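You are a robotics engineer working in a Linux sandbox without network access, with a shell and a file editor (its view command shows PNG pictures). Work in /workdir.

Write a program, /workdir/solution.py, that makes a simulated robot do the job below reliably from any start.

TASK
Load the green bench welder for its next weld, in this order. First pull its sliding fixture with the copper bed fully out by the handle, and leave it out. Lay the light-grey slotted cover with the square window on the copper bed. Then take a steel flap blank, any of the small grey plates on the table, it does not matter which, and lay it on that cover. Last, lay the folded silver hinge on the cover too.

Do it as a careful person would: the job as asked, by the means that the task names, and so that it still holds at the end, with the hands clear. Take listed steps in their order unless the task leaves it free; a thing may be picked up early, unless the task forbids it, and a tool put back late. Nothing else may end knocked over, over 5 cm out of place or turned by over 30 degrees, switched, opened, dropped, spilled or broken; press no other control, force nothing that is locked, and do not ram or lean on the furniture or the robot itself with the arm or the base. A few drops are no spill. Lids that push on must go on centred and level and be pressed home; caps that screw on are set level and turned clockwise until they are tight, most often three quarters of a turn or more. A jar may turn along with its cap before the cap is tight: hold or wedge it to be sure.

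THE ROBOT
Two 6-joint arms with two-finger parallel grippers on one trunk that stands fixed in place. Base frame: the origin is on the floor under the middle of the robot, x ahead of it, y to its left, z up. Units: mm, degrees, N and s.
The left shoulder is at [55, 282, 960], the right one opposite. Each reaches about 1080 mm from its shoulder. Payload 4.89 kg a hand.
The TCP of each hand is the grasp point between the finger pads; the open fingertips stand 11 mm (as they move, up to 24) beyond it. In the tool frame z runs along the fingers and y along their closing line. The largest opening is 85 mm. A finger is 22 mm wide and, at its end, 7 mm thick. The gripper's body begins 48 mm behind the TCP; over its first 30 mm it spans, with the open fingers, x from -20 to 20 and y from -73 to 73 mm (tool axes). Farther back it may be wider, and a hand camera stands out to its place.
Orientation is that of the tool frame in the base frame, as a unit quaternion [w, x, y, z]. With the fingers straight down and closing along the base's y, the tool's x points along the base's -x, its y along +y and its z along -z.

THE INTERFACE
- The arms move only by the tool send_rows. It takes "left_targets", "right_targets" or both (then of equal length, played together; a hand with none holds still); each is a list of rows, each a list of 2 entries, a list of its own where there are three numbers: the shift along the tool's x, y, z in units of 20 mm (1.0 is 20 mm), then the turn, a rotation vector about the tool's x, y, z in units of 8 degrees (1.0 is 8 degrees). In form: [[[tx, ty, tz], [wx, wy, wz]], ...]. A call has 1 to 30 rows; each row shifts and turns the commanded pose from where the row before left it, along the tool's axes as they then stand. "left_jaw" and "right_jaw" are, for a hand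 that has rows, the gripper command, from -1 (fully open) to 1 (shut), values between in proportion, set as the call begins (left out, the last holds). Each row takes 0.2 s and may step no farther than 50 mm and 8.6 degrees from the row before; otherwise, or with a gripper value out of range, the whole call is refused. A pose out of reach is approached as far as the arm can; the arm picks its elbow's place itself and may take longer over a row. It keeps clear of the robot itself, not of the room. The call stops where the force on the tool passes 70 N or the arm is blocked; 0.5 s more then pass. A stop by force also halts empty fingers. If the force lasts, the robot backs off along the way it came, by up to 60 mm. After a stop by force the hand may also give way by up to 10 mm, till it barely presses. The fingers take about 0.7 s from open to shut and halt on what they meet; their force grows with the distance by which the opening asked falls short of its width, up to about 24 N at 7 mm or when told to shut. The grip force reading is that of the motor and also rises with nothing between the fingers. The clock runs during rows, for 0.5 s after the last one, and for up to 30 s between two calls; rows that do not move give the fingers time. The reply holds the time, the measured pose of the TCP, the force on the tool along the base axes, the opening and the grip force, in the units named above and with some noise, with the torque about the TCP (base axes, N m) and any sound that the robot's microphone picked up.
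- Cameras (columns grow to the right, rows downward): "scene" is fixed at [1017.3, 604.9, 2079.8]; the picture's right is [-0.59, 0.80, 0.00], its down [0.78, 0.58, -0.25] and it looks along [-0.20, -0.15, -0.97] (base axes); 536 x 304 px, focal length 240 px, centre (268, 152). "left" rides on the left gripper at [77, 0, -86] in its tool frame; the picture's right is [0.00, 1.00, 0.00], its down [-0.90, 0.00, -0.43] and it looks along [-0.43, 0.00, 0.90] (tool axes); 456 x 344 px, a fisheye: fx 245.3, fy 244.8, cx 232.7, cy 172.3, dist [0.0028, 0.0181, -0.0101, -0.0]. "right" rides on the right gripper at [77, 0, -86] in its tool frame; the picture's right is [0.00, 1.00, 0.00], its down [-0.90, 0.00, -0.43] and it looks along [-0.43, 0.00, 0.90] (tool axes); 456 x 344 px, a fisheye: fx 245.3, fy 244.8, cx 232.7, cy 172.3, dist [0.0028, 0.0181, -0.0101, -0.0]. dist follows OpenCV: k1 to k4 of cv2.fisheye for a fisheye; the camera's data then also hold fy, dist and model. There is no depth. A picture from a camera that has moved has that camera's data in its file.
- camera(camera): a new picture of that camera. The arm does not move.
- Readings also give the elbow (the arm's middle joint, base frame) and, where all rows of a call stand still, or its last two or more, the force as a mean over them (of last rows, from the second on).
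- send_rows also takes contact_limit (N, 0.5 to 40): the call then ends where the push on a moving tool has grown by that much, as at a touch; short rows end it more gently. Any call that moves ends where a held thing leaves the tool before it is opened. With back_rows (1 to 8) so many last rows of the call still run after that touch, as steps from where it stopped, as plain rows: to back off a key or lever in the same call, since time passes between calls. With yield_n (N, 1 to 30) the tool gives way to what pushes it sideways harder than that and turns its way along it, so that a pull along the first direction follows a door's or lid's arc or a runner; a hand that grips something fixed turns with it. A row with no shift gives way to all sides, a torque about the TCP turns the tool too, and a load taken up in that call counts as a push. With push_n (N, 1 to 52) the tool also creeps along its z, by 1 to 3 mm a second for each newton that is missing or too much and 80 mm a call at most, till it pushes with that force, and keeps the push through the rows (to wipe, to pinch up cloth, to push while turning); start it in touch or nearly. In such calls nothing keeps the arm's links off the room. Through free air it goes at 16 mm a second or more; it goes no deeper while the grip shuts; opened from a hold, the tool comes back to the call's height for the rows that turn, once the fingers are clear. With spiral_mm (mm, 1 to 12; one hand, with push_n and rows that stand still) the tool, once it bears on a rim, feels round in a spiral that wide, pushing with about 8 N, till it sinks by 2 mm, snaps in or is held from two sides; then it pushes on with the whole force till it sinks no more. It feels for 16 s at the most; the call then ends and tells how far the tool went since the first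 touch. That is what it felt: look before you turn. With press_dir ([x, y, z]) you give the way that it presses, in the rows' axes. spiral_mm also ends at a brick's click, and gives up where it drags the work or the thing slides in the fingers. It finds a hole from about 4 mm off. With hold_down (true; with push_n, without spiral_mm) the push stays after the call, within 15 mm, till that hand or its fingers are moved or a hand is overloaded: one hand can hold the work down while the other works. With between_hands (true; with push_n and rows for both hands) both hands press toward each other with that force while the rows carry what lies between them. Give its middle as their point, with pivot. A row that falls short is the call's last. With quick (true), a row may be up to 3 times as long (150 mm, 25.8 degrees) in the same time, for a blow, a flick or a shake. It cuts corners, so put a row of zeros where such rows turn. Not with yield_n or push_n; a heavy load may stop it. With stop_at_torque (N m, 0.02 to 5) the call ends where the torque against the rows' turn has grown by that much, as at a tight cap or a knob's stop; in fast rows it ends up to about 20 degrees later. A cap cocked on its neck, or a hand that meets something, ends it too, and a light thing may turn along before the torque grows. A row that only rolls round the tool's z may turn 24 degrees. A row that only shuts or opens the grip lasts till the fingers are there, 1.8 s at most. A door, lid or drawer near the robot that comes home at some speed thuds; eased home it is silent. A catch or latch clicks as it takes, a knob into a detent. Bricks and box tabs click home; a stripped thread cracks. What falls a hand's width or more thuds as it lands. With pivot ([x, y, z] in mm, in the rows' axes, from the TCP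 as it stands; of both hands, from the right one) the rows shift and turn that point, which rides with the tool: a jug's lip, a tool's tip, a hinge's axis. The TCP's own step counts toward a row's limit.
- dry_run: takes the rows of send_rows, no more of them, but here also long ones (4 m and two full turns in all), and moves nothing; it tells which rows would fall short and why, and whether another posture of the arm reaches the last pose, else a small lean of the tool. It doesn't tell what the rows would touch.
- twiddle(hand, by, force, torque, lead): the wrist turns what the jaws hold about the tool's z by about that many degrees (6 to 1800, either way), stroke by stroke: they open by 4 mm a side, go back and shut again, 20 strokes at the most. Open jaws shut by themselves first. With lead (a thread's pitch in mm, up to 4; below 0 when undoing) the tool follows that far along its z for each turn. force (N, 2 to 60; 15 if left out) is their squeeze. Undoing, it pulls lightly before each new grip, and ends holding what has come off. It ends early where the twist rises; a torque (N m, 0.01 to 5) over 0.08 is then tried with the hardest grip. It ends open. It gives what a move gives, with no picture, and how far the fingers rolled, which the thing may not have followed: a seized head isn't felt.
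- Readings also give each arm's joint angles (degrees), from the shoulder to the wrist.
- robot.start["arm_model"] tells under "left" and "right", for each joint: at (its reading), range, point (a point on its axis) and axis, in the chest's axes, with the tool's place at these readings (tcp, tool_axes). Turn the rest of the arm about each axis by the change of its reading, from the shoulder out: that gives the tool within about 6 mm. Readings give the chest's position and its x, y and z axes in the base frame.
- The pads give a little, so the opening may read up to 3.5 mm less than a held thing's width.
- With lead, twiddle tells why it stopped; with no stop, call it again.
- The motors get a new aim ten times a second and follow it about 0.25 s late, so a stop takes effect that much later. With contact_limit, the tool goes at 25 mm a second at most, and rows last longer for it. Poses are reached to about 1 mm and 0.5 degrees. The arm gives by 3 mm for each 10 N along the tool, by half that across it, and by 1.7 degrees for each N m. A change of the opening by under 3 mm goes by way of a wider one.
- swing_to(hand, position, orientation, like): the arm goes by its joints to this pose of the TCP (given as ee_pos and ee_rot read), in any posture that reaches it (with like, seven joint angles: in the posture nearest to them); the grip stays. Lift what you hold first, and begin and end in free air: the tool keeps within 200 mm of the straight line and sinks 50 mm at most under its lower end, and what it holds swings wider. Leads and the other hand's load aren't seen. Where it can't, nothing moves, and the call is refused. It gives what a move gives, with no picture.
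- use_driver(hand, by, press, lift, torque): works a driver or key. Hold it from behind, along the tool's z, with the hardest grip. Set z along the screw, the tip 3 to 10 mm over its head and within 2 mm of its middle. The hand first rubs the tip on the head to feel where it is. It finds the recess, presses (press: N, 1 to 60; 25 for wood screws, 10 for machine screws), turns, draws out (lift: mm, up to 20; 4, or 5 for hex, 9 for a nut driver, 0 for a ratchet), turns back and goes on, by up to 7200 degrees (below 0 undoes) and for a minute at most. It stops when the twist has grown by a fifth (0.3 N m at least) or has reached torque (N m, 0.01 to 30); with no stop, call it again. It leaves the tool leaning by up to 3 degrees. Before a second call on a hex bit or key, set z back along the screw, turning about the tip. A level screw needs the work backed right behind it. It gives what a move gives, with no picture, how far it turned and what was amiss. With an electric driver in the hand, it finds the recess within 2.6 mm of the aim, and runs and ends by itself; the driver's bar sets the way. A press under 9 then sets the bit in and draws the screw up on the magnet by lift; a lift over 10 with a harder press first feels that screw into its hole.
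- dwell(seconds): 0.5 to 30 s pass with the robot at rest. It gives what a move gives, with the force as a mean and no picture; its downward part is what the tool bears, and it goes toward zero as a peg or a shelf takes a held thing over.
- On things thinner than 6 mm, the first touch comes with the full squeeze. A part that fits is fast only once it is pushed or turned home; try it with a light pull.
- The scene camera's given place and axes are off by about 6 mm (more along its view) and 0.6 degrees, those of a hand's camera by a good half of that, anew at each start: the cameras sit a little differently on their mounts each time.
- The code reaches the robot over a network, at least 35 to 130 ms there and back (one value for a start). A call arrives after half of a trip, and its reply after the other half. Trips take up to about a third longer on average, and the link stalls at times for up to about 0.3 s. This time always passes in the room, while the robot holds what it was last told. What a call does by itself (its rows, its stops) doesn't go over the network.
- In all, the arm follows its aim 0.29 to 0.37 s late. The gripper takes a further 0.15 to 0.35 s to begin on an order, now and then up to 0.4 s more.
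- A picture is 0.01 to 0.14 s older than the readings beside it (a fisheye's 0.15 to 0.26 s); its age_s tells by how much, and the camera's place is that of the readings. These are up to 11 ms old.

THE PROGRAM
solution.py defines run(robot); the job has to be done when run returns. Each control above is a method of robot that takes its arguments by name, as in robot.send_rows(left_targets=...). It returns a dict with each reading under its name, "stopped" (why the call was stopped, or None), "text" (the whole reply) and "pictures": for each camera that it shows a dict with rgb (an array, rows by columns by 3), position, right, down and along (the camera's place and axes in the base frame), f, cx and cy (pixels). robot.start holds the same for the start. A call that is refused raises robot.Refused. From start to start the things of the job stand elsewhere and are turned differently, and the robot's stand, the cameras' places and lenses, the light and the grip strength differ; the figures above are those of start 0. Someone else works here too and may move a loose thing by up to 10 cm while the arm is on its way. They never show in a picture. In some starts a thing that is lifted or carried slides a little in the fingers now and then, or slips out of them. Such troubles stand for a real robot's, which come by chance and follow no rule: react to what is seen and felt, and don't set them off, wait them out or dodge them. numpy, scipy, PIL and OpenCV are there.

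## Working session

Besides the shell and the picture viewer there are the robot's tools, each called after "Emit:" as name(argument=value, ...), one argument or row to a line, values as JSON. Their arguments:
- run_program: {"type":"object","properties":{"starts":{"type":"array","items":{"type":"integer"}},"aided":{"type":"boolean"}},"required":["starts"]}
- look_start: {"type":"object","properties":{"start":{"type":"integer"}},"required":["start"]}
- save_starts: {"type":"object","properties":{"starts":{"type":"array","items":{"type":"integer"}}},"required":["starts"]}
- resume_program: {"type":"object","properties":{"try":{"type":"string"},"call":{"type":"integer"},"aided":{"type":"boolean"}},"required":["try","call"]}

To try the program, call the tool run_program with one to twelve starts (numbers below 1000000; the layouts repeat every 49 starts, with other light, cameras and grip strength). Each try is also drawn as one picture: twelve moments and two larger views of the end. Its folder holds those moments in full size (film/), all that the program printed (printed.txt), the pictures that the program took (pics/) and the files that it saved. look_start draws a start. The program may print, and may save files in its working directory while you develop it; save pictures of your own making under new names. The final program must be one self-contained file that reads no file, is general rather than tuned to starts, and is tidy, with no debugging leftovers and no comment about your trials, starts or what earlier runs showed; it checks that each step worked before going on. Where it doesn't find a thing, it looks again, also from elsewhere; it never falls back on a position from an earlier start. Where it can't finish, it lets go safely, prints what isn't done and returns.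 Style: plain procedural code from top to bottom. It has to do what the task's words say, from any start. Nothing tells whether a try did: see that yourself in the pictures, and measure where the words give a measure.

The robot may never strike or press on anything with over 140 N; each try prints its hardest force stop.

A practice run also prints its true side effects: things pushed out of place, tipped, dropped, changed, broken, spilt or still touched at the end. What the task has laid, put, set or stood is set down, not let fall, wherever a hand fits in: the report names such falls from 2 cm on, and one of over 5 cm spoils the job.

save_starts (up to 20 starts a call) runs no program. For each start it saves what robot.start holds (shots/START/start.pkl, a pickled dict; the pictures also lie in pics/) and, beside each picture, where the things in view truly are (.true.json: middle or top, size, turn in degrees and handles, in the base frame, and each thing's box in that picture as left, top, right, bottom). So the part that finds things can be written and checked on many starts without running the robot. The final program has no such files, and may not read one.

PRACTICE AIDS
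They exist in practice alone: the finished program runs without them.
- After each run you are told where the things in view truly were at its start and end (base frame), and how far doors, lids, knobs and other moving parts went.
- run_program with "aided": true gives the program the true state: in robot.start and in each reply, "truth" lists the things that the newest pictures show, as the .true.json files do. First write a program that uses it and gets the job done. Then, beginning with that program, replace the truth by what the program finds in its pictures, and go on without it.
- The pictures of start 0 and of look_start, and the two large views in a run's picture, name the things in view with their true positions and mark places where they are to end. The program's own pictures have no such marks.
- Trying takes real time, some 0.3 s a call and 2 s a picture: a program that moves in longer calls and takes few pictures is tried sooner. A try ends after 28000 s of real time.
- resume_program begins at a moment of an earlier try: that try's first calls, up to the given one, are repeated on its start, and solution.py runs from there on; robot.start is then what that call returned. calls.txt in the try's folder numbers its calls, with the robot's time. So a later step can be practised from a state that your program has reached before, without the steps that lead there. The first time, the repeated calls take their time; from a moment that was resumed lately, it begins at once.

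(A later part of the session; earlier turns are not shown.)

View /workdir/dev/m_scene.png

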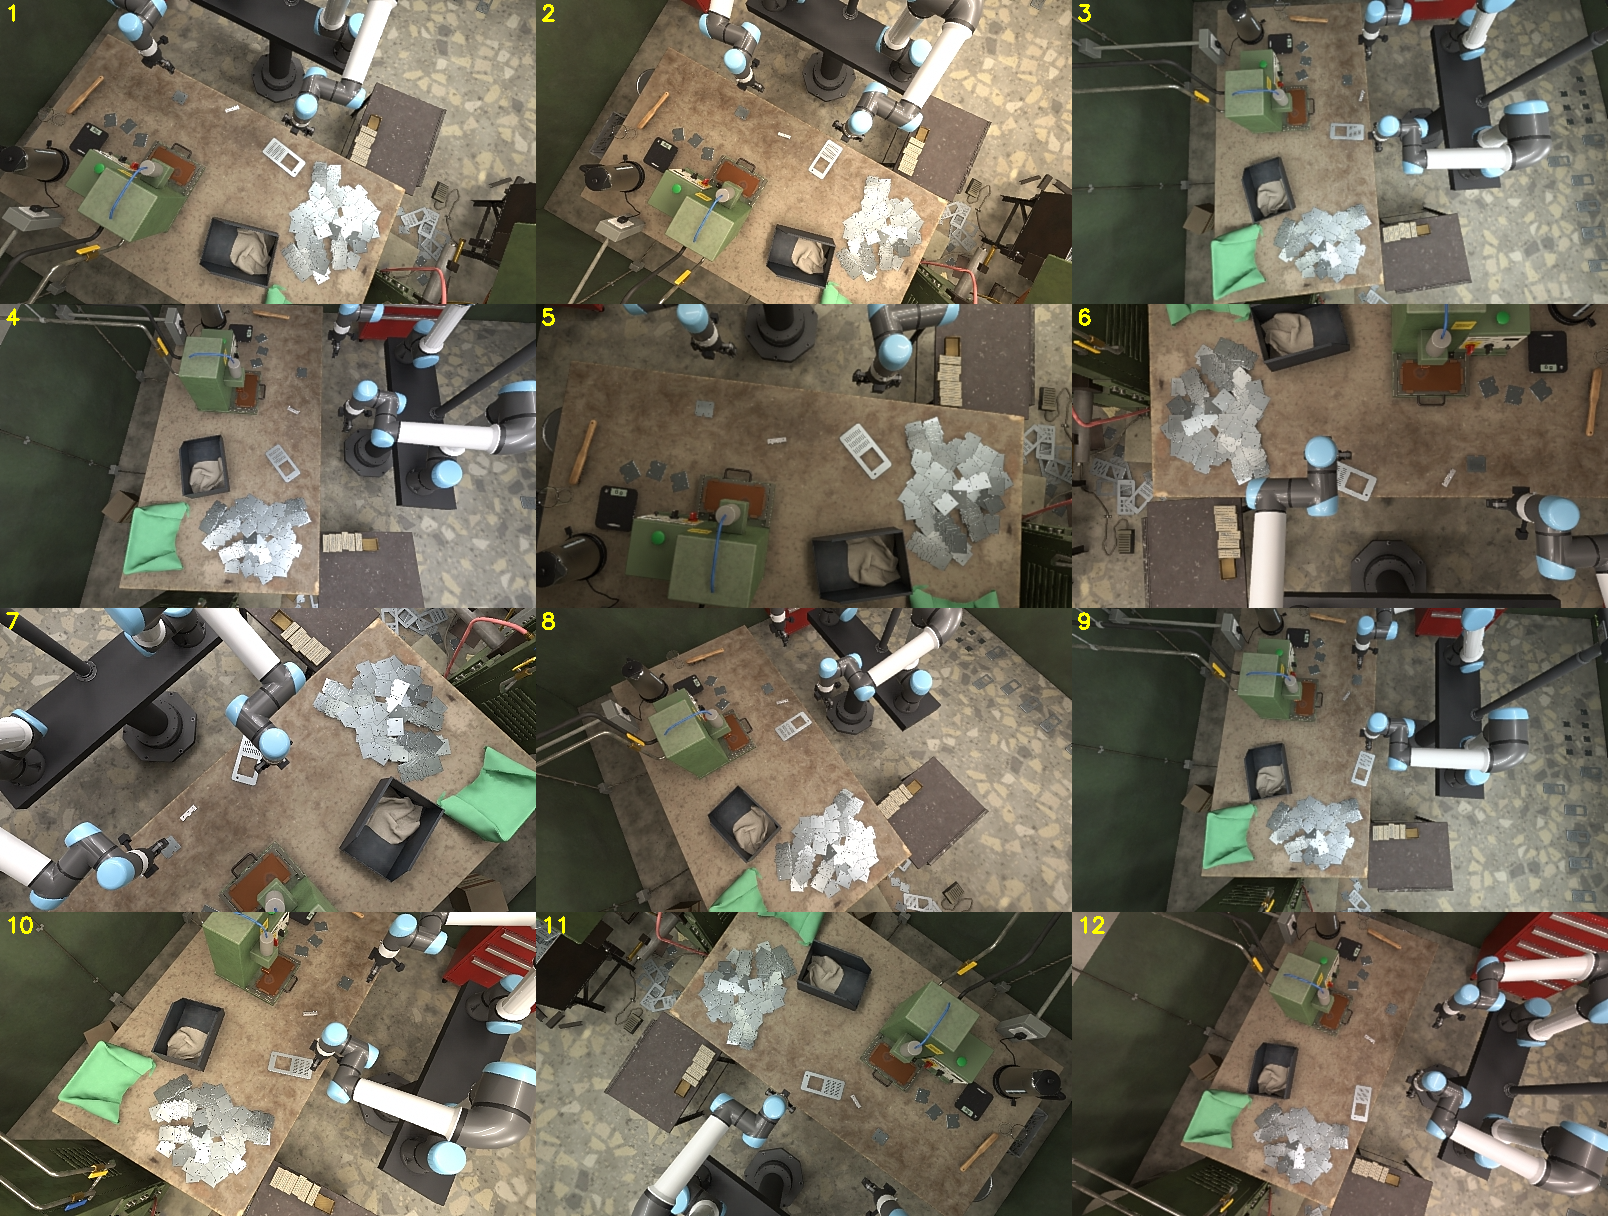

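View /workdir/dev/m_right.png

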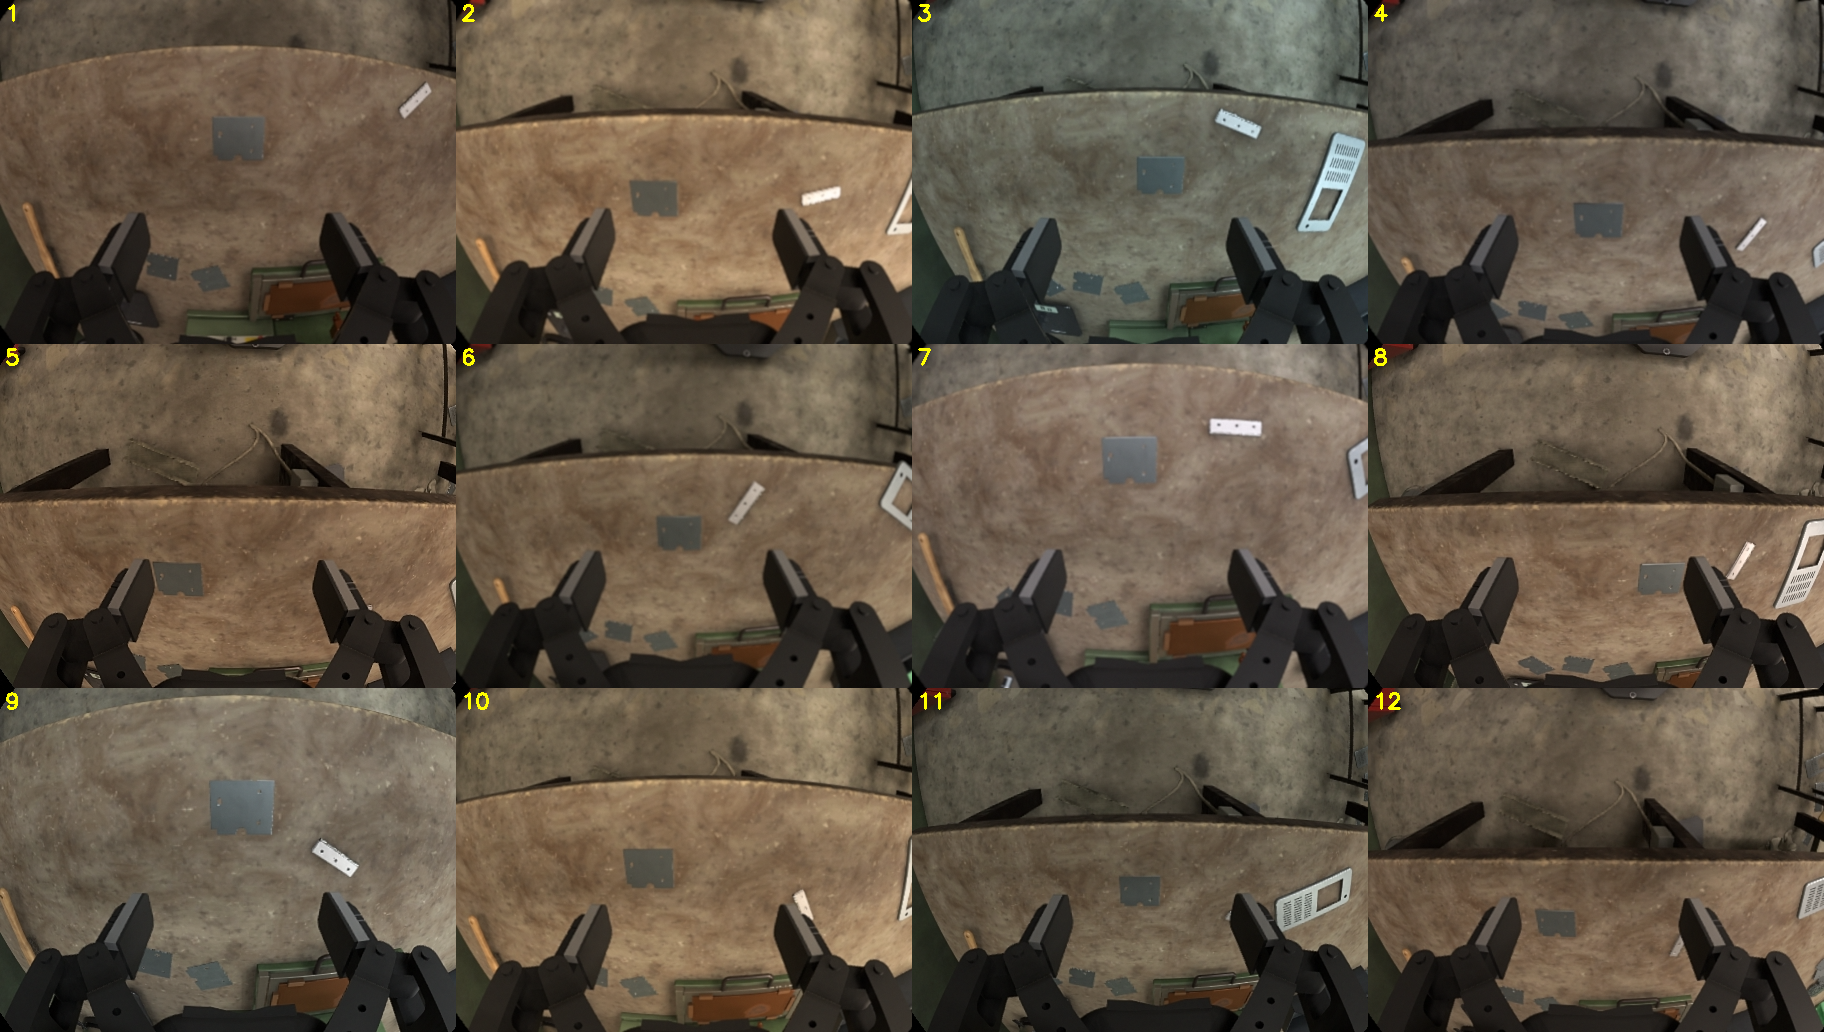

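```bash
cd /workdir; cat > dev/lib0.py <<'E'
import numpy as np, cv2, pickle
from scipy.spatial.transform import Rotation as Rot
np.set_printoptions(precision=2, suppress=True, linewidth=160)
S = {}
DOWN = np.diag([-1.0, 1.0, -1.0])
def rz(a): return Rot.from_euler('z', a, degrees=True).as_matrix()
def ry(a): return Rot.from_euler('y', a, degrees=True).as_matrix()
def rx(a): return Rot.from_euler('x', a, degrees=True).as_matrix()
def ori(yaw, tilt=0.0, head=0.0):
    """fingers down, rolled by yaw, then leaned so that the tips point toward heading head"""
    return rz(head) @ ry(-tilt) @ rz(-head) @ rz(yaw) @ DOWN
def quat(R):
    q = Rot.from_matrix(R).as_quat(); return [float(q[3]), float(q[0]), float(q[1]), float(q[2])]
def pose(h):
    r = S['r']; q = r[h + '_ee_rot']
    return np.array(r[h + '_ee_pos'], float), Rot.from_quat([q[1], q[2], q[3], q[0]]).as_matrix()
def rows_to(p0, R0, p1, R1, step=40.0, turn=8.0):
    w = Rot.from_matrix(R0.T @ R1).as_rotvec()
    n = int(max(1, np.ceil(np.linalg.norm(p1 - p0) / step), np.ceil(np.degrees(np.linalg.norm(w)) / turn)))
    out = []
    for i in range(n):
        R = R0 @ Rot.from_rotvec(w * i / n).as_matrix()
        out.append([(R.T @ (p1 - p0) / n / 20).tolist(), (np.degrees(w) / n / 8).tolist()])
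    return out
def send(h, rows, jaw=None, **kw):
    a = {h + '_targets': rows}
    if jaw is not None: a[h + '_jaw'] = float(jaw)
    S['r'] = S['robot'].send_rows(**a, **kw)
    return S['r']
def rep(h, tag=''):
    r = S['r']; p, R = pose(h)
    print(tag, 't', r['time_s'], 'p', p, 'z', R[:, 2], 'y', R[:, 1], 'F', r[h + '_force'], 'T', r[h + '_wrist_torque'], 'w', r[h + '_grip_width'], 'g', r[h + '_grasp_force'], 'q', r[h + '_joint angles'], 'stop', r['stopped'])
def move(h, p=None, R=None, jaw=None, step=40.0, **kw):
    p0, R0 = pose(h)
    p = p0 if p is None else np.array(p, float); R = R0 if R is None else R
    rows = rows_to(p0, R0, p, R, step)
    for i in range(0, len(rows), 30):
        r = send(h, rows[i:i + 30], jaw, **kw)
        if r['stopped']: break
    rep(h, 'move %s err %.1f' % (p, np.linalg.norm(pose(h)[0] - p)))
    return r
def grip(h, width, n=1, **kw):
    r = send(h, [[[0, 0, 0], [0, 0, 0]]] * n, 1 - 2 * width / 85.0, **kw); rep(h, 'grip %s' % width); return r
def snap(cam, name):
    r = S['robot'].camera(camera=cam)
    p = r['pictures'][cam]
    pickle.dump({'pic': p, 'reply': {k: v for k, v in r.items() if k != 'pictures'}, 'last': {k: v for k, v in S['r'].items() if k != 'pictures'}}, open(name + '.pkl', 'wb'))
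    cv2.imwrite('my_' + name + '.png', p['rgb'][..., ::-1])
    return p
def thing(name, r=None):
    t = (r or S['r'])['truth']
    if isinstance(t, dict): t = t['things']
    return [a for a in t if a['name'] == name]
def begin(robot):
    S['robot'] = robot; S['r'] = robot.start
E
cat > dev/e1.py <<'E'
def run(robot):
    begin(robot)
    print(str(robot.start['truth'])[:600])
    h='right'
    r=move(h,[700,-170,860],ori(0))
    print(r['text']); print(r.keys(), r['pictures'].keys())
    snap(h,'flap')
    move(h,[680,-55,820],ori(0)); snap(h,'hinge')
    move(h,[680,-55,900],ori(0))
    move(h,[900,0,900],ori(0,25,20)); snap(h,'sh1')
    move(h,[900,5,840],ori(0,30,10)); snap(h,'sh2')
    move(h,[850,-20,930],ori(0,20,20))
    move(h,[850,-20,930],ori(90,20,20))
    move(h,[920,0,900],ori(90,25,20)); snap(h,'sh3')
    move(h,[850,-20,930],ori(90,20,20))
    move(h,[850,-20,930],ori(175,20,20))
    move(h,[930,0,880],ori(175,35,20)); snap(h,'sh4')
    h='left'
    move(h,[740,466,860],ori(0)); snap(h,'cover')
    move(h,[720,466,800],ori(0,20,0)); snap(h,'cover2')
E
cat dev/lib0.py dev/e1.py > solution.py
```

```text
(no output)
```

Emit:
run_program(
  starts=[0],
  aided=true,
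)

```text
start 0: the program ran to its end; ended at 22 s after 21 calls; force stops 0; side effects: none; picture: runs/004_start0/film.png
truly, at the start (base frame, mm): welding shuttle middle [1057.0, 10.0, 778.0], slid to 0.0 (shut 0.0, open 105.0); slotted vent cover middle [730.0, 466.0, 754.0], turned 108.0 degrees; welding nest top [1060.0, 10.0, 786.0], turned -90.0 degrees; steel flap blank middle [720.0, -170.0, 751.0], turned 0.0 degrees; butt hinge middle [666.0, -55.0, 753.0], turned 137.0 degrees; steel flap blank middle [1002.0, 934.0, 755.0], turned -73.0 degrees; steel flap blank middle [1035.0, 953.0, 755.0], turned -57.0 degrees; steel flap blank middle [1066.0, 969.0, 756.0], turned -64.0 degrees; steel flap blank middle [1165.0, 915.0, 758.0], turned -33.0 degrees; steel flap blank middle [1123.0, 807.0, 760.0], turned -71.0 degrees; steel flap blank middle [1142.0, 826.0, 761.0], turned -66.0 degrees; steel flap blank middle [1142.0, 741.0, 757.0], turned -112.0 degrees; steel flap blank middle [1146.0, 747.0, 757.0], turned -106.0 degrees; steel flap blank middle [1154.0, 764.0, 759.0], turned -107.0 degrees; steel flap blank middle [1162.0, 780.0, 759.0], turned -90.0 degrees; steel flap blank middle [1173.0, 793.0, 758.0], turned -90.0 degrees
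truly, at the end (base frame, mm): welding shuttle middle [1057.0, 10.0, 778.0], slid to 0.0 (shut 0.0, open 105.0); slotted vent cover middle [730.0, 466.0, 754.0], turned 108.0 degrees; welding nest top [1060.0, 10.0, 786.0], turned -90.0 degrees; steel flap blank middle [720.0, -170.0, 751.0], turned 0.0 degrees; steel flap blank middle [1002.0, 934.0, 755.0], turned -73.0 degrees; steel flap blank middle [1035.0, 953.0, 755.0], turned -57.0 degrees; steel flap blank middle [1043.0, 961.0, 756.0], turned -62.0 degrees; steel flap blank middle [1066.0, 969.0, 756.0], turned -64.0 degrees; steel flap blank middle [1165.0, 915.0, 758.0], turned -33.0 degrees; steel flap blank middle [1050.0, 778.0, 756.0], turned -82.0 degrees; steel flap blank middle [1078.0, 789.0, 758.0], turned -80.0 degrees; steel flap blank middle [1123.0, 807.0, 760.0], turned -71.0 degrees; steel flap blank middle [1142.0, 826.0, 761.0], turned -66.0 degrees; steel flap blank middle [1146.0, 747.0, 757.0], turned -106.0 degrees; steel flap blank middle [1154.0, 764.0, 759.0], turned -107.0 degrees; steel flap blank middle [1162.0, 780.0, 759.0], turned -90.0 degrees
truly, parts that move: welding shuttle slides from 0 (shut) to 105 (open) mm: 0 at the start, 0 to 0 on the way, 0 at the end
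ve [680. -55. 820.] err 1.1 t 3.3 p [680.5 -55.8 820.6] z [ 0. -0. -1.] y [ 0.  1. -0.] F [0.1, -0.2, 0.3] T [0.01, 0.03, 0.01] w 85.2 g 0.0 q [19.7, 41.3, 0.0, 82.2, 123.4, 90.1, 19.8] stop None
move [680. -55. 900.] err 3.8 t 4.5 p [678.1 -58.3 899.6] z [ 0.  0. -1.] y [0. 1. 0.] F [-0.3, -0.1, -1.1] T [0.0, 0.01, 0.06] w 85.2 g 0.0 q [19.5, 35.6, 0.0, 79.2, 114.8, 90.0, 19.6] stop None
move [900.   0. 900.] err 3.3 t 6.3 p [901.4   0.3 903. ] z [ 0.4   0.14 -0.91] y [-0.03  0.99  0.14] F [0.5, -0.2, 1.2] T [0.0, 0.02, 0.01] w 85.2 g 0.0 q [18.1, 58.0, 0.0, 47.5, 130.3, 89.2, 18.4] stop None
move [900.   5. 840.] err 3.7 t 7.4 p [898.9   8.2 838.6] z [ 0.5   0.09 -0.86] y [-0.03  1.    0.09] F [0.0, -0.7, 0.0] T [-0.03, 0.02, 0.01] w 85.2 g 0.1 q [20.1, 61.4, 0.0, 53.7, 145.1, 94.9, 18.7] stop None
move [850. -20. 930.] err 3.1 t 8.7 p [851.8 -22.1 928.5] z [ 0.32  0.12 -0.94] y [-0.02  0.99  0.12] F [0.3, -0.4, 0.5] T [-0.02, 0.02, 0.02] w 85.2 g 0.1 q [17.8, 49.6, 0.0, 57.3, 126.8, 89.1, 17.8] stop None
move [850. -20. 930.] err 3.5 t 11.8 p [849.2 -16.6 930.5] z [ 0.32  0.11 -0.94] y [-0.95  0.02 -0.32] F [0.1, -0.7, -0.4] T [0.02, 0.0, -0.01] w 85.2 g 0.0 q [18.3, 49.6, 0.0, 56.8, 126.2, 89.6, -71.5] stop None
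move [920.   0. 900.] err 0.7 t 12.8 p [919.4  -0.3 899.9] z [ 0.4   0.14 -0.91] y [-0.92  0.03 -0.39] F [-0.1, 0.2, 1.1] T [-0.03, -0.03, 0.0] w 85.2 g 0.1 q [17.8, 61.2, 0.0, 41.8, 127.8, 89.1, -71.9] stop None
move [850. -20. 930.] err 2.0 t 13.9 p [849.9 -20.6 928.1] z [ 0.33  0.12 -0.94] y [-0.95  0.02 -0.33] F [0.6, 0.0, -0.8] T [0.0, -0.05, 0.02] w 85.2 g 0.2 q [17.8, 49.3, 0.0, 58.1, 127.8, 89.0, -72.2] stop None
move [850. -20. 930.] err 2.2 t 16.8 p [851.3 -18.7 931.2] z [ 0.32  0.11 -0.94] y [-0.06 -0.99 -0.14] F [-0.3, 0.8, 0.0] T [0.02, 0.01, 0.0] w 85.2 g 0.0 q [18.1, 49.6, 0.0, 56.8, 126.5, 89.5, -157.0] stop None
move [930.   0. 880.] err 1.0 t 18.0 p [930.2  -0.5 880.9] z [ 0.53  0.2  -0.82] y [-0.02 -0.97 -0.24] F [0.3, 0.4, 0.7] T [-0.01, 0.03, -0.01] w 85.2 g 0.0 q [17.3, 60.9, 0.0, 50.7, 146.3, 88.3, -157.1] stop None
move [740. 466. 860.] err 1.7 t 20.4 p [741.  464.6 859.9] z [-0. -0. -1.] y [-0.  1. -0.] F [0.3, -0.2, -0.6] T [0.01, -0.02, 0.03] w 85.0 g 0.0 q [-15.1, 34.2, 0.0, 88.2, 122.2, 89.9, -15.2] stop None
move [720. 466. 800.] err 3.1 t 21.7 p [721.1 468.3 798.2] z [ 0.34  0.   -0.94] y [-0.  1.  0.] F [-0.3, 0.0, -0.9] T [-0.02, -0.04, 0.0] w 85.0 g 0.0 q [-18.1, 34.5, 0.0, 109.7, 163.4, 84.0, -17.1] stop None
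```

```bash
cd /workdir; ls runs/004_start0 runs/004_start0/pics; head -c 3500 runs/004_start0/printed.txt; cat runs/004_start0/calls.txt | head -30
cat > dev/sheet.py <<'E'
import cv2,numpy as np,sys,os
out=sys.argv[1]; cols=int(sys.argv[2]); sc=float(sys.argv[3]); fs=sys.argv[4:]
ims=[]
for f in fs:
    im=cv2.imread(f); im=cv2.resize(im,None,fx=sc,fy=sc,interpolation=cv2.INTER_CUBIC if sc>=1 else cv2.INTER_AREA)
    cv2.putText(im,f.split('runs/')[-1][-40:],(5,15),0,0.5,(0,255,255),1); ims.append(im)
H=max(i.shape[0] for i in ims);W=max(i.shape[1] for i in ims)
ims=[cv2.copyMakeBorder(i,0,H-i.shape[0],0,W-i.shape[1],0) for i in ims]
while len(ims)%cols: ims.append(ims[0]*0)
cv2.imwrite(out,np.vstack([np.hstack(ims[i:i+cols]) for i in range(0,len(ims),cols)]))
E
R=runs/004_start0; python3 dev/sheet.py dev/a.png 2 2 $R/my_sh?.png;  python3 dev/sheet.py dev/b.png 2 2 $R/my_flap.png $R/my_hinge.png $R/my_cover*.png
```

```text
runs/004_start0:
calls.txt
cover.pkl
cover2.pkl
film
film.png
flap.pkl
hinge.pkl
my_cover.png
my_cover2.png
my_flap.png
my_hinge.png
my_sh1.png
my_sh2.png
my_sh3.png
my_sh4.png
pics
printed.txt
sh1.pkl
sh2.pkl
sh3.pkl
sh4.pkl
solution.py

runs/004_start0/pics:
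000_left.json
000_left.png
000_right.json
000_right.png
000_scene.json
000_scene.png
002_right.json
002_right.png
004_right.json
004_right.png
008_right.json
008_right.png
010_right.json
010_right.png
015_right.json
015_right.png
020_right.json
020_right.png
022_left.json
022_left.png
024_left.json
024_left.png
[{'name': 'welding shuttle', 'centre': [1057.0, 10.0, 778.0], 'handles': [[950.0, 10.0, 777.0]], 'moves': 'slides', 'axis': [-1.0, 0.0, 0.0], 'now': 0.0, 'shut_open': [0.0, 105.0]}, {'name': 'slotted vent cover', 'centre': [730.0, 466.0, 754.0], 'size': [105.0, 220.0, 8.0], 'yaw': 108.0, 'tilt': 0, 'foot_top_z': [750.0, 758.0]}, {'name': 'welding nest', 'top': [1060.0, 10.0, 786.0], 'size': [223.0, 108.0], 'yaw': -90.0}, {'name': 'steel flap blank', 'centre': [720.0, -170.0, 751.0], 'size': [66.0, 74.0, 1.0], 'yaw': 0.0, 'tilt': 0, 'foot_top_z': [750.0, 751.0]}, {'name': 'butt hinge', 'centre'
move [ 700. -170.  860.] err 1.2 t 1.8 p [ 700.4 -170.5  859. ] z [-0.  0. -1.] y [0. 1. 0.] F [-0.3, 0.6, -1.4] T [0.04, 0.05, 0.0] w 85.2 g 0.1 q [10.1, 34.7, 0.0, 87.3, 122.0, 90.0, 10.1] stop None
time_s: 1.8
left_ee_pos: [564.4, 266.3, 952.1]
left_ee_rot: [0.0, 0.0, 1.0, 0.0]
left_force: [0.4, -0.1, -0.3]
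left_wrist_torque: [0.01, 0.06, 0.0]
left_grip_width: 85.0
left_grasp_force: 0.1
left_joint angles: [2.2, 8.7, 0.0, 109.6, 118.3, 90.0, 2.2]
left_elbow: [124.6, 408.8, 1383.2]
right_ee_pos: [700.4, -170.5, 859.0]
right_ee_rot: [-0.001, 0.0, 1.0, 0.0]
right_force: [-0.3, 0.6, -1.4]
right_wrist_torque: [0.04, 0.05, 0.0]
right_grip_width: 85.2
right_grasp_force: 0.1
right_joint angles: [10.1, 34.7, 0.0, 87.3, 122.0, 90.0, 10.1]
right_elbow: [296.9, -372.7, 1307.7]
right joints allow a turn about the tool's z of: [160.0, -180.0]
chest position: [0.2, -0.2, 960.0]
chest axes: [[1.0, 0.0, -0.0001], [0.0, 1.0, 0.0001], [0.0001, -0.0001, 1.0]]
dict_keys(['stopped', 'text', 'time_s', 'left_ee_pos', 'left_ee_rot', 'left_force', 'left_wrist_torque', 'left_grip_width', 'left_grasp_force', 'left_joint angles', 'left_elbow', 'right_ee_pos', 'right_ee_rot', 'right_force', 'right_wrist_torque', 'right_grip_width', 'right_grasp_force', 'right_joint angles', 'right_elbow', "right joints allow a turn about the tool's z of", 'chest position', 'chest axes', 'truth', 'pictures']) dict_keys([])
move [680. -55. 820.] err 1.1 t 3.3 p [680.5 -55.8 820.6] z [ 0. -0. -1.] y [ 0.  1. -0.] F [0.1, -0.2, 0.3] T [0.01, 0.03, 0.01] w 85.2 g 0.0 q [19.7, 41.3, 0.0, 82.2, 123.4, 90.1, 19.8] stop None
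move [680. -55. 900.] err 3.8 t 4.5 p [678.1 -58.3 899.6] z [ 0.  0. -1.] y [0. 1. 0.] F [-0.3, -0.1, -1.1] T [0.0, 0.01, 0.06] w 85.2 g 0.0 q [19.5, 35.6, 0.0, 79.2, 114.8, 90.0, 19.6] stop None
move [900.   0. 900.] err 3.3 t 6.3 p [901.4   0.3 903. ] z [ 0.4   0.14 -0.91] y [-0.03  0.99  0.14] F [0.5, -0.2, 1.2] T [0.0, 0.02, 0.01] w 85.2 g 0.0 q [18.1, 58.0, 0.0, 47.5, 130.3, 89.2, 18.4] stop None
move [900.   5. 840.] err 3.7 t 7.4 p [898.9   8.2 838.6] z [ 0.5   0.09 -0.86] y [-0.03  1.    0.09] F [0.0, -0.7, 0.0] T [-0.03, 0.02, 0.01] w 85.2 g 0.1 q [20.1, 61.4, 0.0, 53.7, 145.1, 94.9, 18.7] stop None
move [850. -20. 930.] err 3.1 t 8.7 p [851.8 -22.1 928.5] z [ 0.32  0.12 -0.94] y [-0.02  0.99  0.12] F [0.3, -0.4, 0.5] T [-0.02, 0.02, 0.02] w 85.2 g 0.1 q [17.8, 49.6, 0.0, 57.3, 126.8, 89.1, 17.8] stop None
move [850. -20. 930.] err 3.5 t 11.8 p [849.2 -16.6 930.5] z [ 0.32  0.11 -0.94] y [-0.95  0.02 -0.32] F [0.1, -0.7, -0.4] T [0.02, 0.0, -0.01] w 85.2 g 0.0 q [18.3, 49.6, 0.0, 56.8, 126.2, 89.6, -71.5] stop None
move [920.   0. 900.] err 0.7 t 12.8 p [919.4  -0.3 899.9] z [ 0.4   0.14 -0.91] y [-0.92  0.03 -0.39] F [-0.1, 0.2, 1.1] T [-0.03, -0.03, 0.0] w 85.2 g 0.1 q [17.8, 61.2, 0.0, 41.8, 127.8, 89.1, -71.9] stop None
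move [850. -20. 930.] err 2.0 t 13.9 p [849.9 -1 1.8 s send_rows
2 1.9 s camera
3 3.3 s send_rows
4 3.4 s camera
5 4.5 s send_rows
6 6.3 s send_rows
7 6.3 s camera
8 7.4 s send_rows
9 7.5 s camera
10 8.7 s send_rows
11 11.8 s send_rows
12 12.8 s send_rows
13 12.9 s camera
14 13.9 s send_rows
15 16.8 s send_rows
16 18.0 s send_rows
17 18.1 s camera
18 20.4 s send_rows
19 20.4 s camera
20 21.7 s send_rows
21 21.7 s camera
```

View /workdir/dev/a.png

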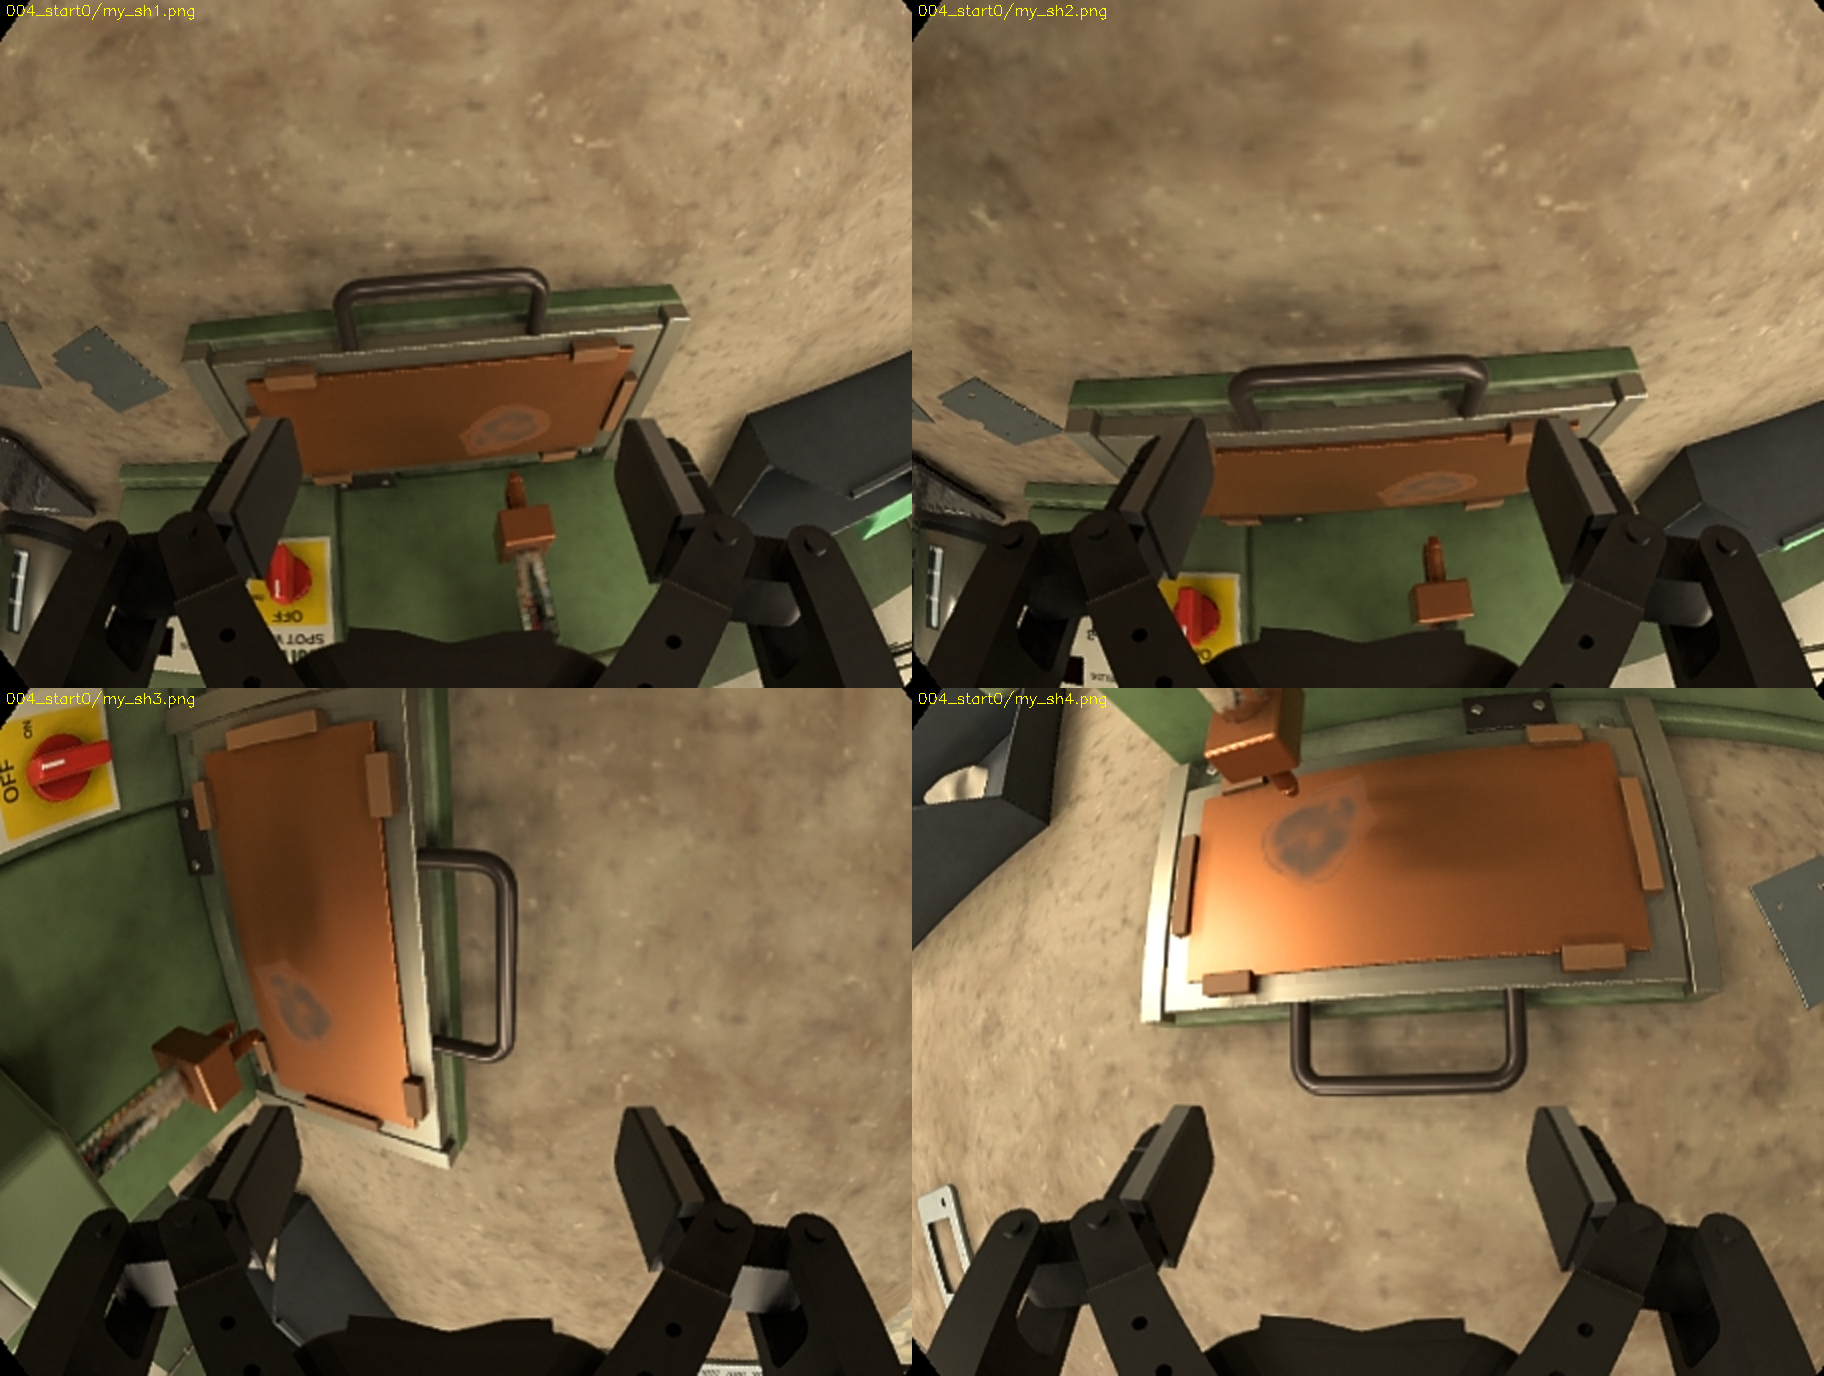

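View /workdir/dev/b.png

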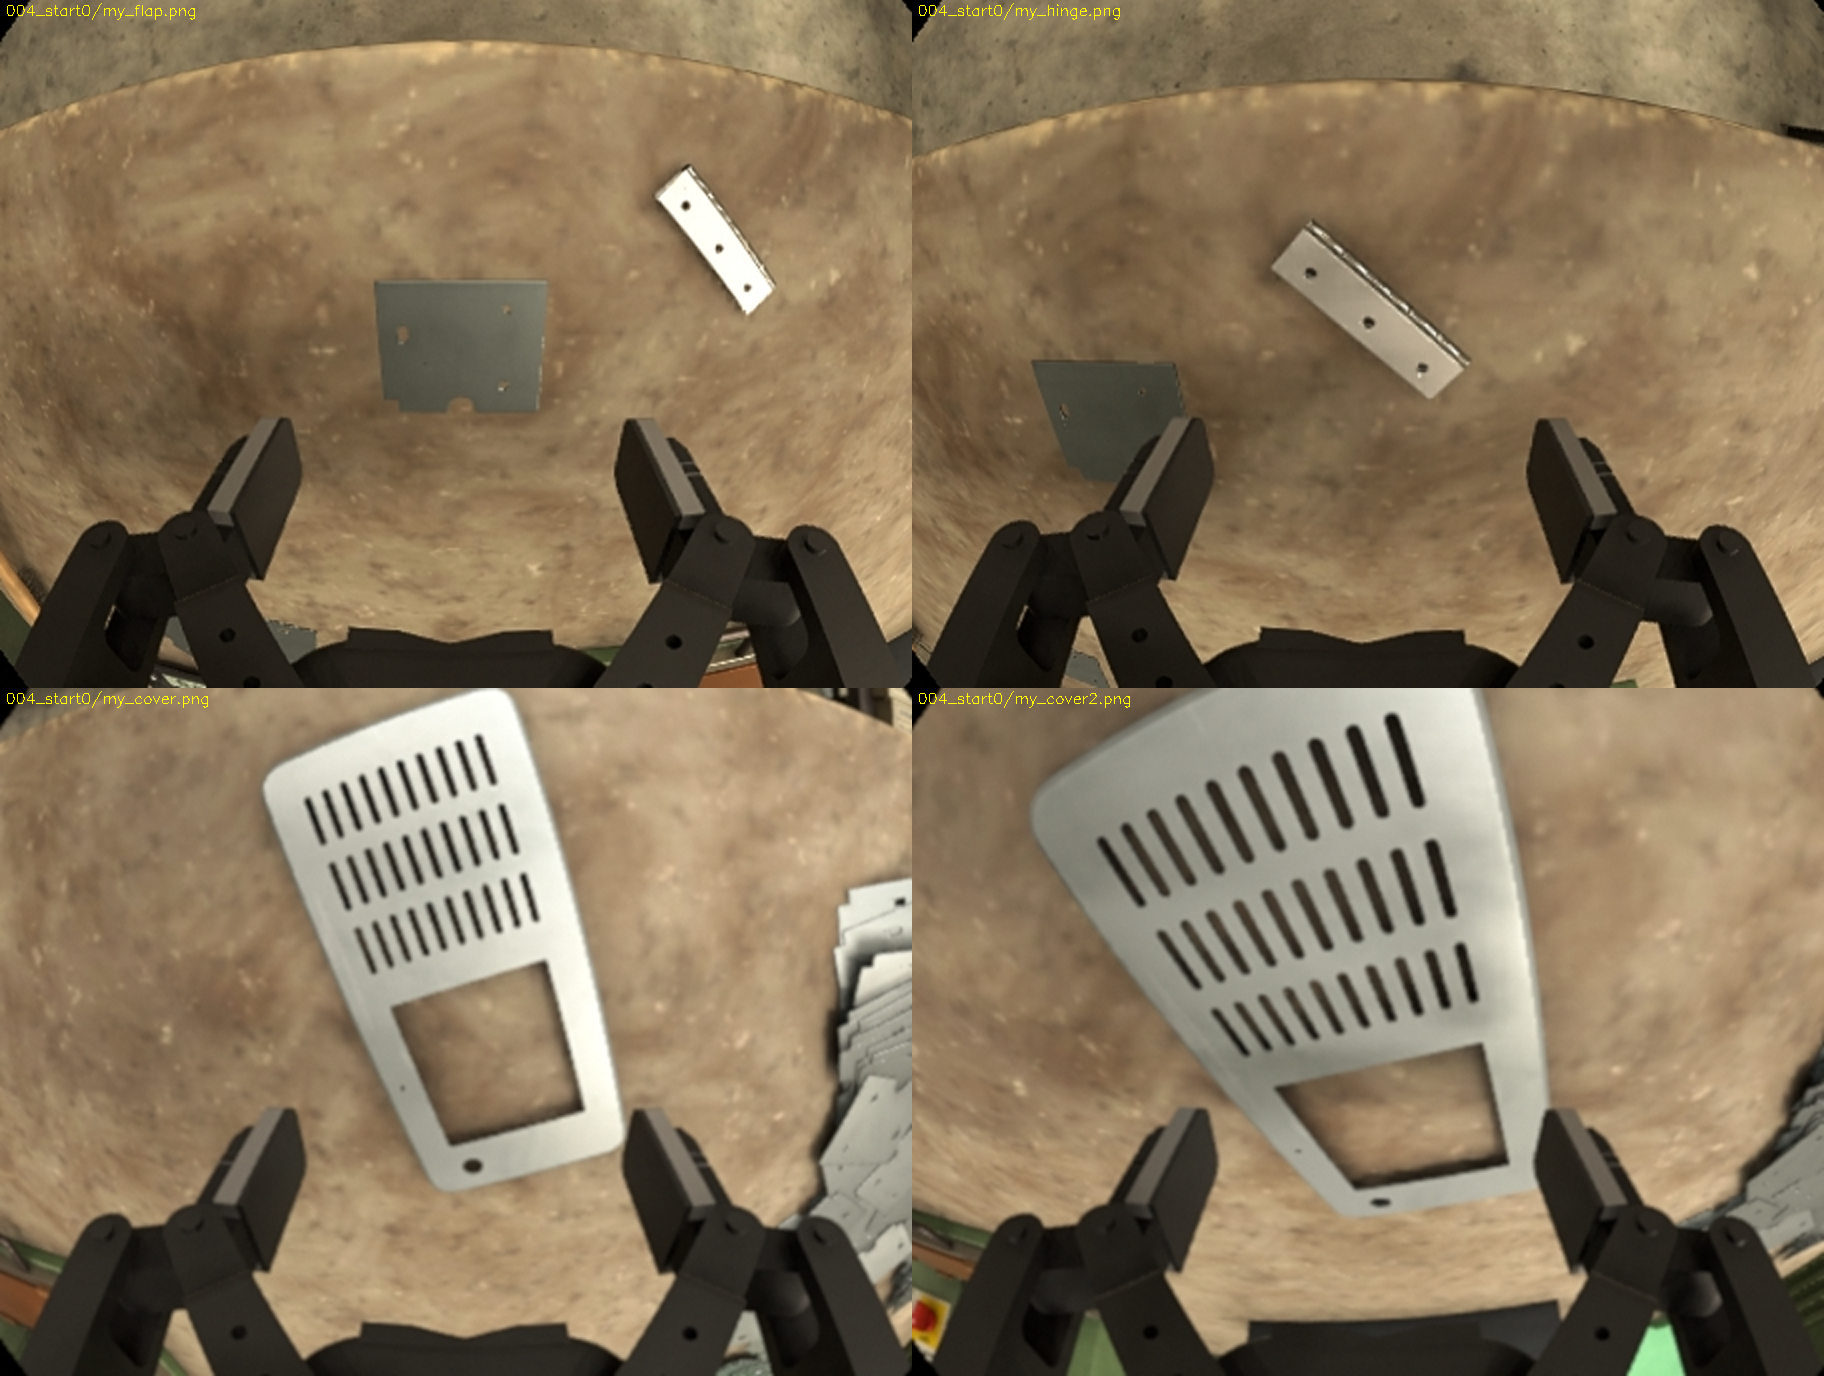

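```bash
cd /workdir; cat > dev/geo.py <<'E'
import numpy as np, cv2, pickle
def project(pic, P):
    d = np.asarray(P, float) - pic['position']
    x, y, z = d @ pic['right'], d @ pic['down'], d @ pic['along']
    if pic.get('model') == 'fisheye':
        r = np.hypot(x, y) + 1e-9
        t = np.arctan2(r, z); k = pic['dist']
        s = t * (1 + k[0] * t**2 + k[1] * t**4 + k[2] * t**6 + k[3] * t**8) / r
        return np.stack([pic['cx'] + pic['f'] * x * s, pic['cy'] + pic['fy'] * y * s], -1)
    return np.stack([pic['cx'] + pic['f'] * x / z, pic['cy'] + pic['f'] * y / z], -1)
def ray(pic, uv):
    uv=np.asarray(uv,float)
    x=(uv[...,0]-pic['cx'])/pic['f']; y=(uv[...,1]-pic['cy'])/pic.get('fy',pic['f'])
    if pic.get('model')=='fisheye':
        rd=np.hypot(x,y)+1e-9; t=rd.copy(); k=pic['dist']
        for _ in range(20): t=rd/(1 + k[0] * t**2 + k[1] * t**4 + k[2] * t**6 + k[3] * t**8)
        x,y,z=x/rd*np.sin(t),y/rd*np.sin(t),np.cos(t)
    else: z=np.ones_like(x)
    d=x[...,None]*pic['right']+y[...,None]*pic['down']+z[...,None]*pic['along']
    return d/np.linalg.norm(d,axis=-1,keepdims=True)
def rect(pic, c, z, half, res=0.25, yaw=0, grid=10):
    """image: columns along local x, rows along local -y"""
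    xs=np.arange(-half[0],half[0],res); ys=-np.arange(-half[1],half[1],res)
    X,Y=np.meshgrid(xs,ys); ca,sa=np.cos(np.radians(yaw)),np.sin(np.radians(yaw))
    P=np.stack([c[0]+ca*X-sa*Y,c[1]+sa*X+ca*Y,X*0+z],-1)
    uv=project(pic,P).astype(np.float32)
    im=cv2.remap(pic['rgb'][...,::-1].copy(),uv[...,0],uv[...,1],cv2.INTER_CUBIC)
    if grid:
        ov=im.copy()
        for g in range(-300,301,grid):
            u=int(round((g+half[0])/res)); v=int(round((half[1]-g)/res))
            cv2.line(ov,(u,0),(u,im.shape[0]),(255,255,0),1); cv2.line(ov,(0,v),(im.shape[1],v),(255,255,0),1)
        im=cv2.addWeighted(im,0.8,ov,0.2,0)
        for g in range(-300,301,2*grid):
            u=int(round((g+half[0])/res)); v=int(round((half[1]-g)/res))
            cv2.putText(im,str(g),(u+1,10),0,0.35,(0,255,255),1); cv2.putText(im,str(g),(0,v-1),0,0.35,(0,255,255),1)
    return im
def L(f): return pickle.load(open(f,'rb'))
E
cat > dev/t1.py <<'E'
import sys; sys.path.insert(0,'dev')
from geo import *
R='runs/004_start0/'
ims=[rect(L(R+n+'.pkl')['pic'],(1060,10),786,(150,125),0.33,yaw=-90) for n in ['sh1','sh2','sh3','sh4']]
cv2.imwrite('dev/a.png',np.vstack([np.hstack(ims[:2]),np.hstack(ims[2:])]))
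a=rect(L(R+'cover.pkl')['pic'],(730,466),758,(70,125),0.25,yaw=108)
b=rect(L(R+'cover2.pkl')['pic'],(730,466),758,(70,125),0.25,yaw=108)
c=np.vstack([rect(L(R+'flap.pkl')['pic'],(720,-170),751,(62.5,62.5),0.25),rect(L(R+'hinge.pkl')['pic'],(666,-55),754,(62.5,62.5),0.25,137)])
cv2.imwrite('dev/b.png',np.hstack([a,b,c]))
for n in ['flap','hinge','sh1','sh2','sh3','sh4','cover','cover2']:
    d=L(R+n+'.pkl'); h='left' if 'cov' in n else 'right'
    print(n,d['last'][h+'_ee_pos'],d['reply'].get(h+'_ee_pos'),d['reply'].get(h+'_ee_rot'),d['pic']['position'],d['pic']['age_s'])
print(d['reply'].keys())
E
python3 dev/t1.py
```

```text
flap [700.4, -170.5, 859.0] None None [ 624.2 -170.5  945.8] 0.172
hinge [680.5, -55.8, 820.6] None None [604.  -55.5 907.9] 0.154
sh1 [901.4, 0.3, 903.0] None None [797.4 -10.1 950.7] 0.182
sh2 [898.9, 8.2, 838.6] None None [790.2   1.9 875.4] 0.156
sh3 [919.4, -0.3, 899.9] None None [887.9 -88.4 967.2] 0.17
sh4 [930.2, -0.5, 880.9] None None [949.7 -28.8 991.4] 0.165
cover [741.0, 464.6, 859.9] None None [664.9 464.8 945.4] 0.207
cover2 [721.1, 468.3, 798.2] None None [619.9 468.1 852. ] 0.223
dict_keys(['stopped', 'text', 'taken', 'truth'])
```

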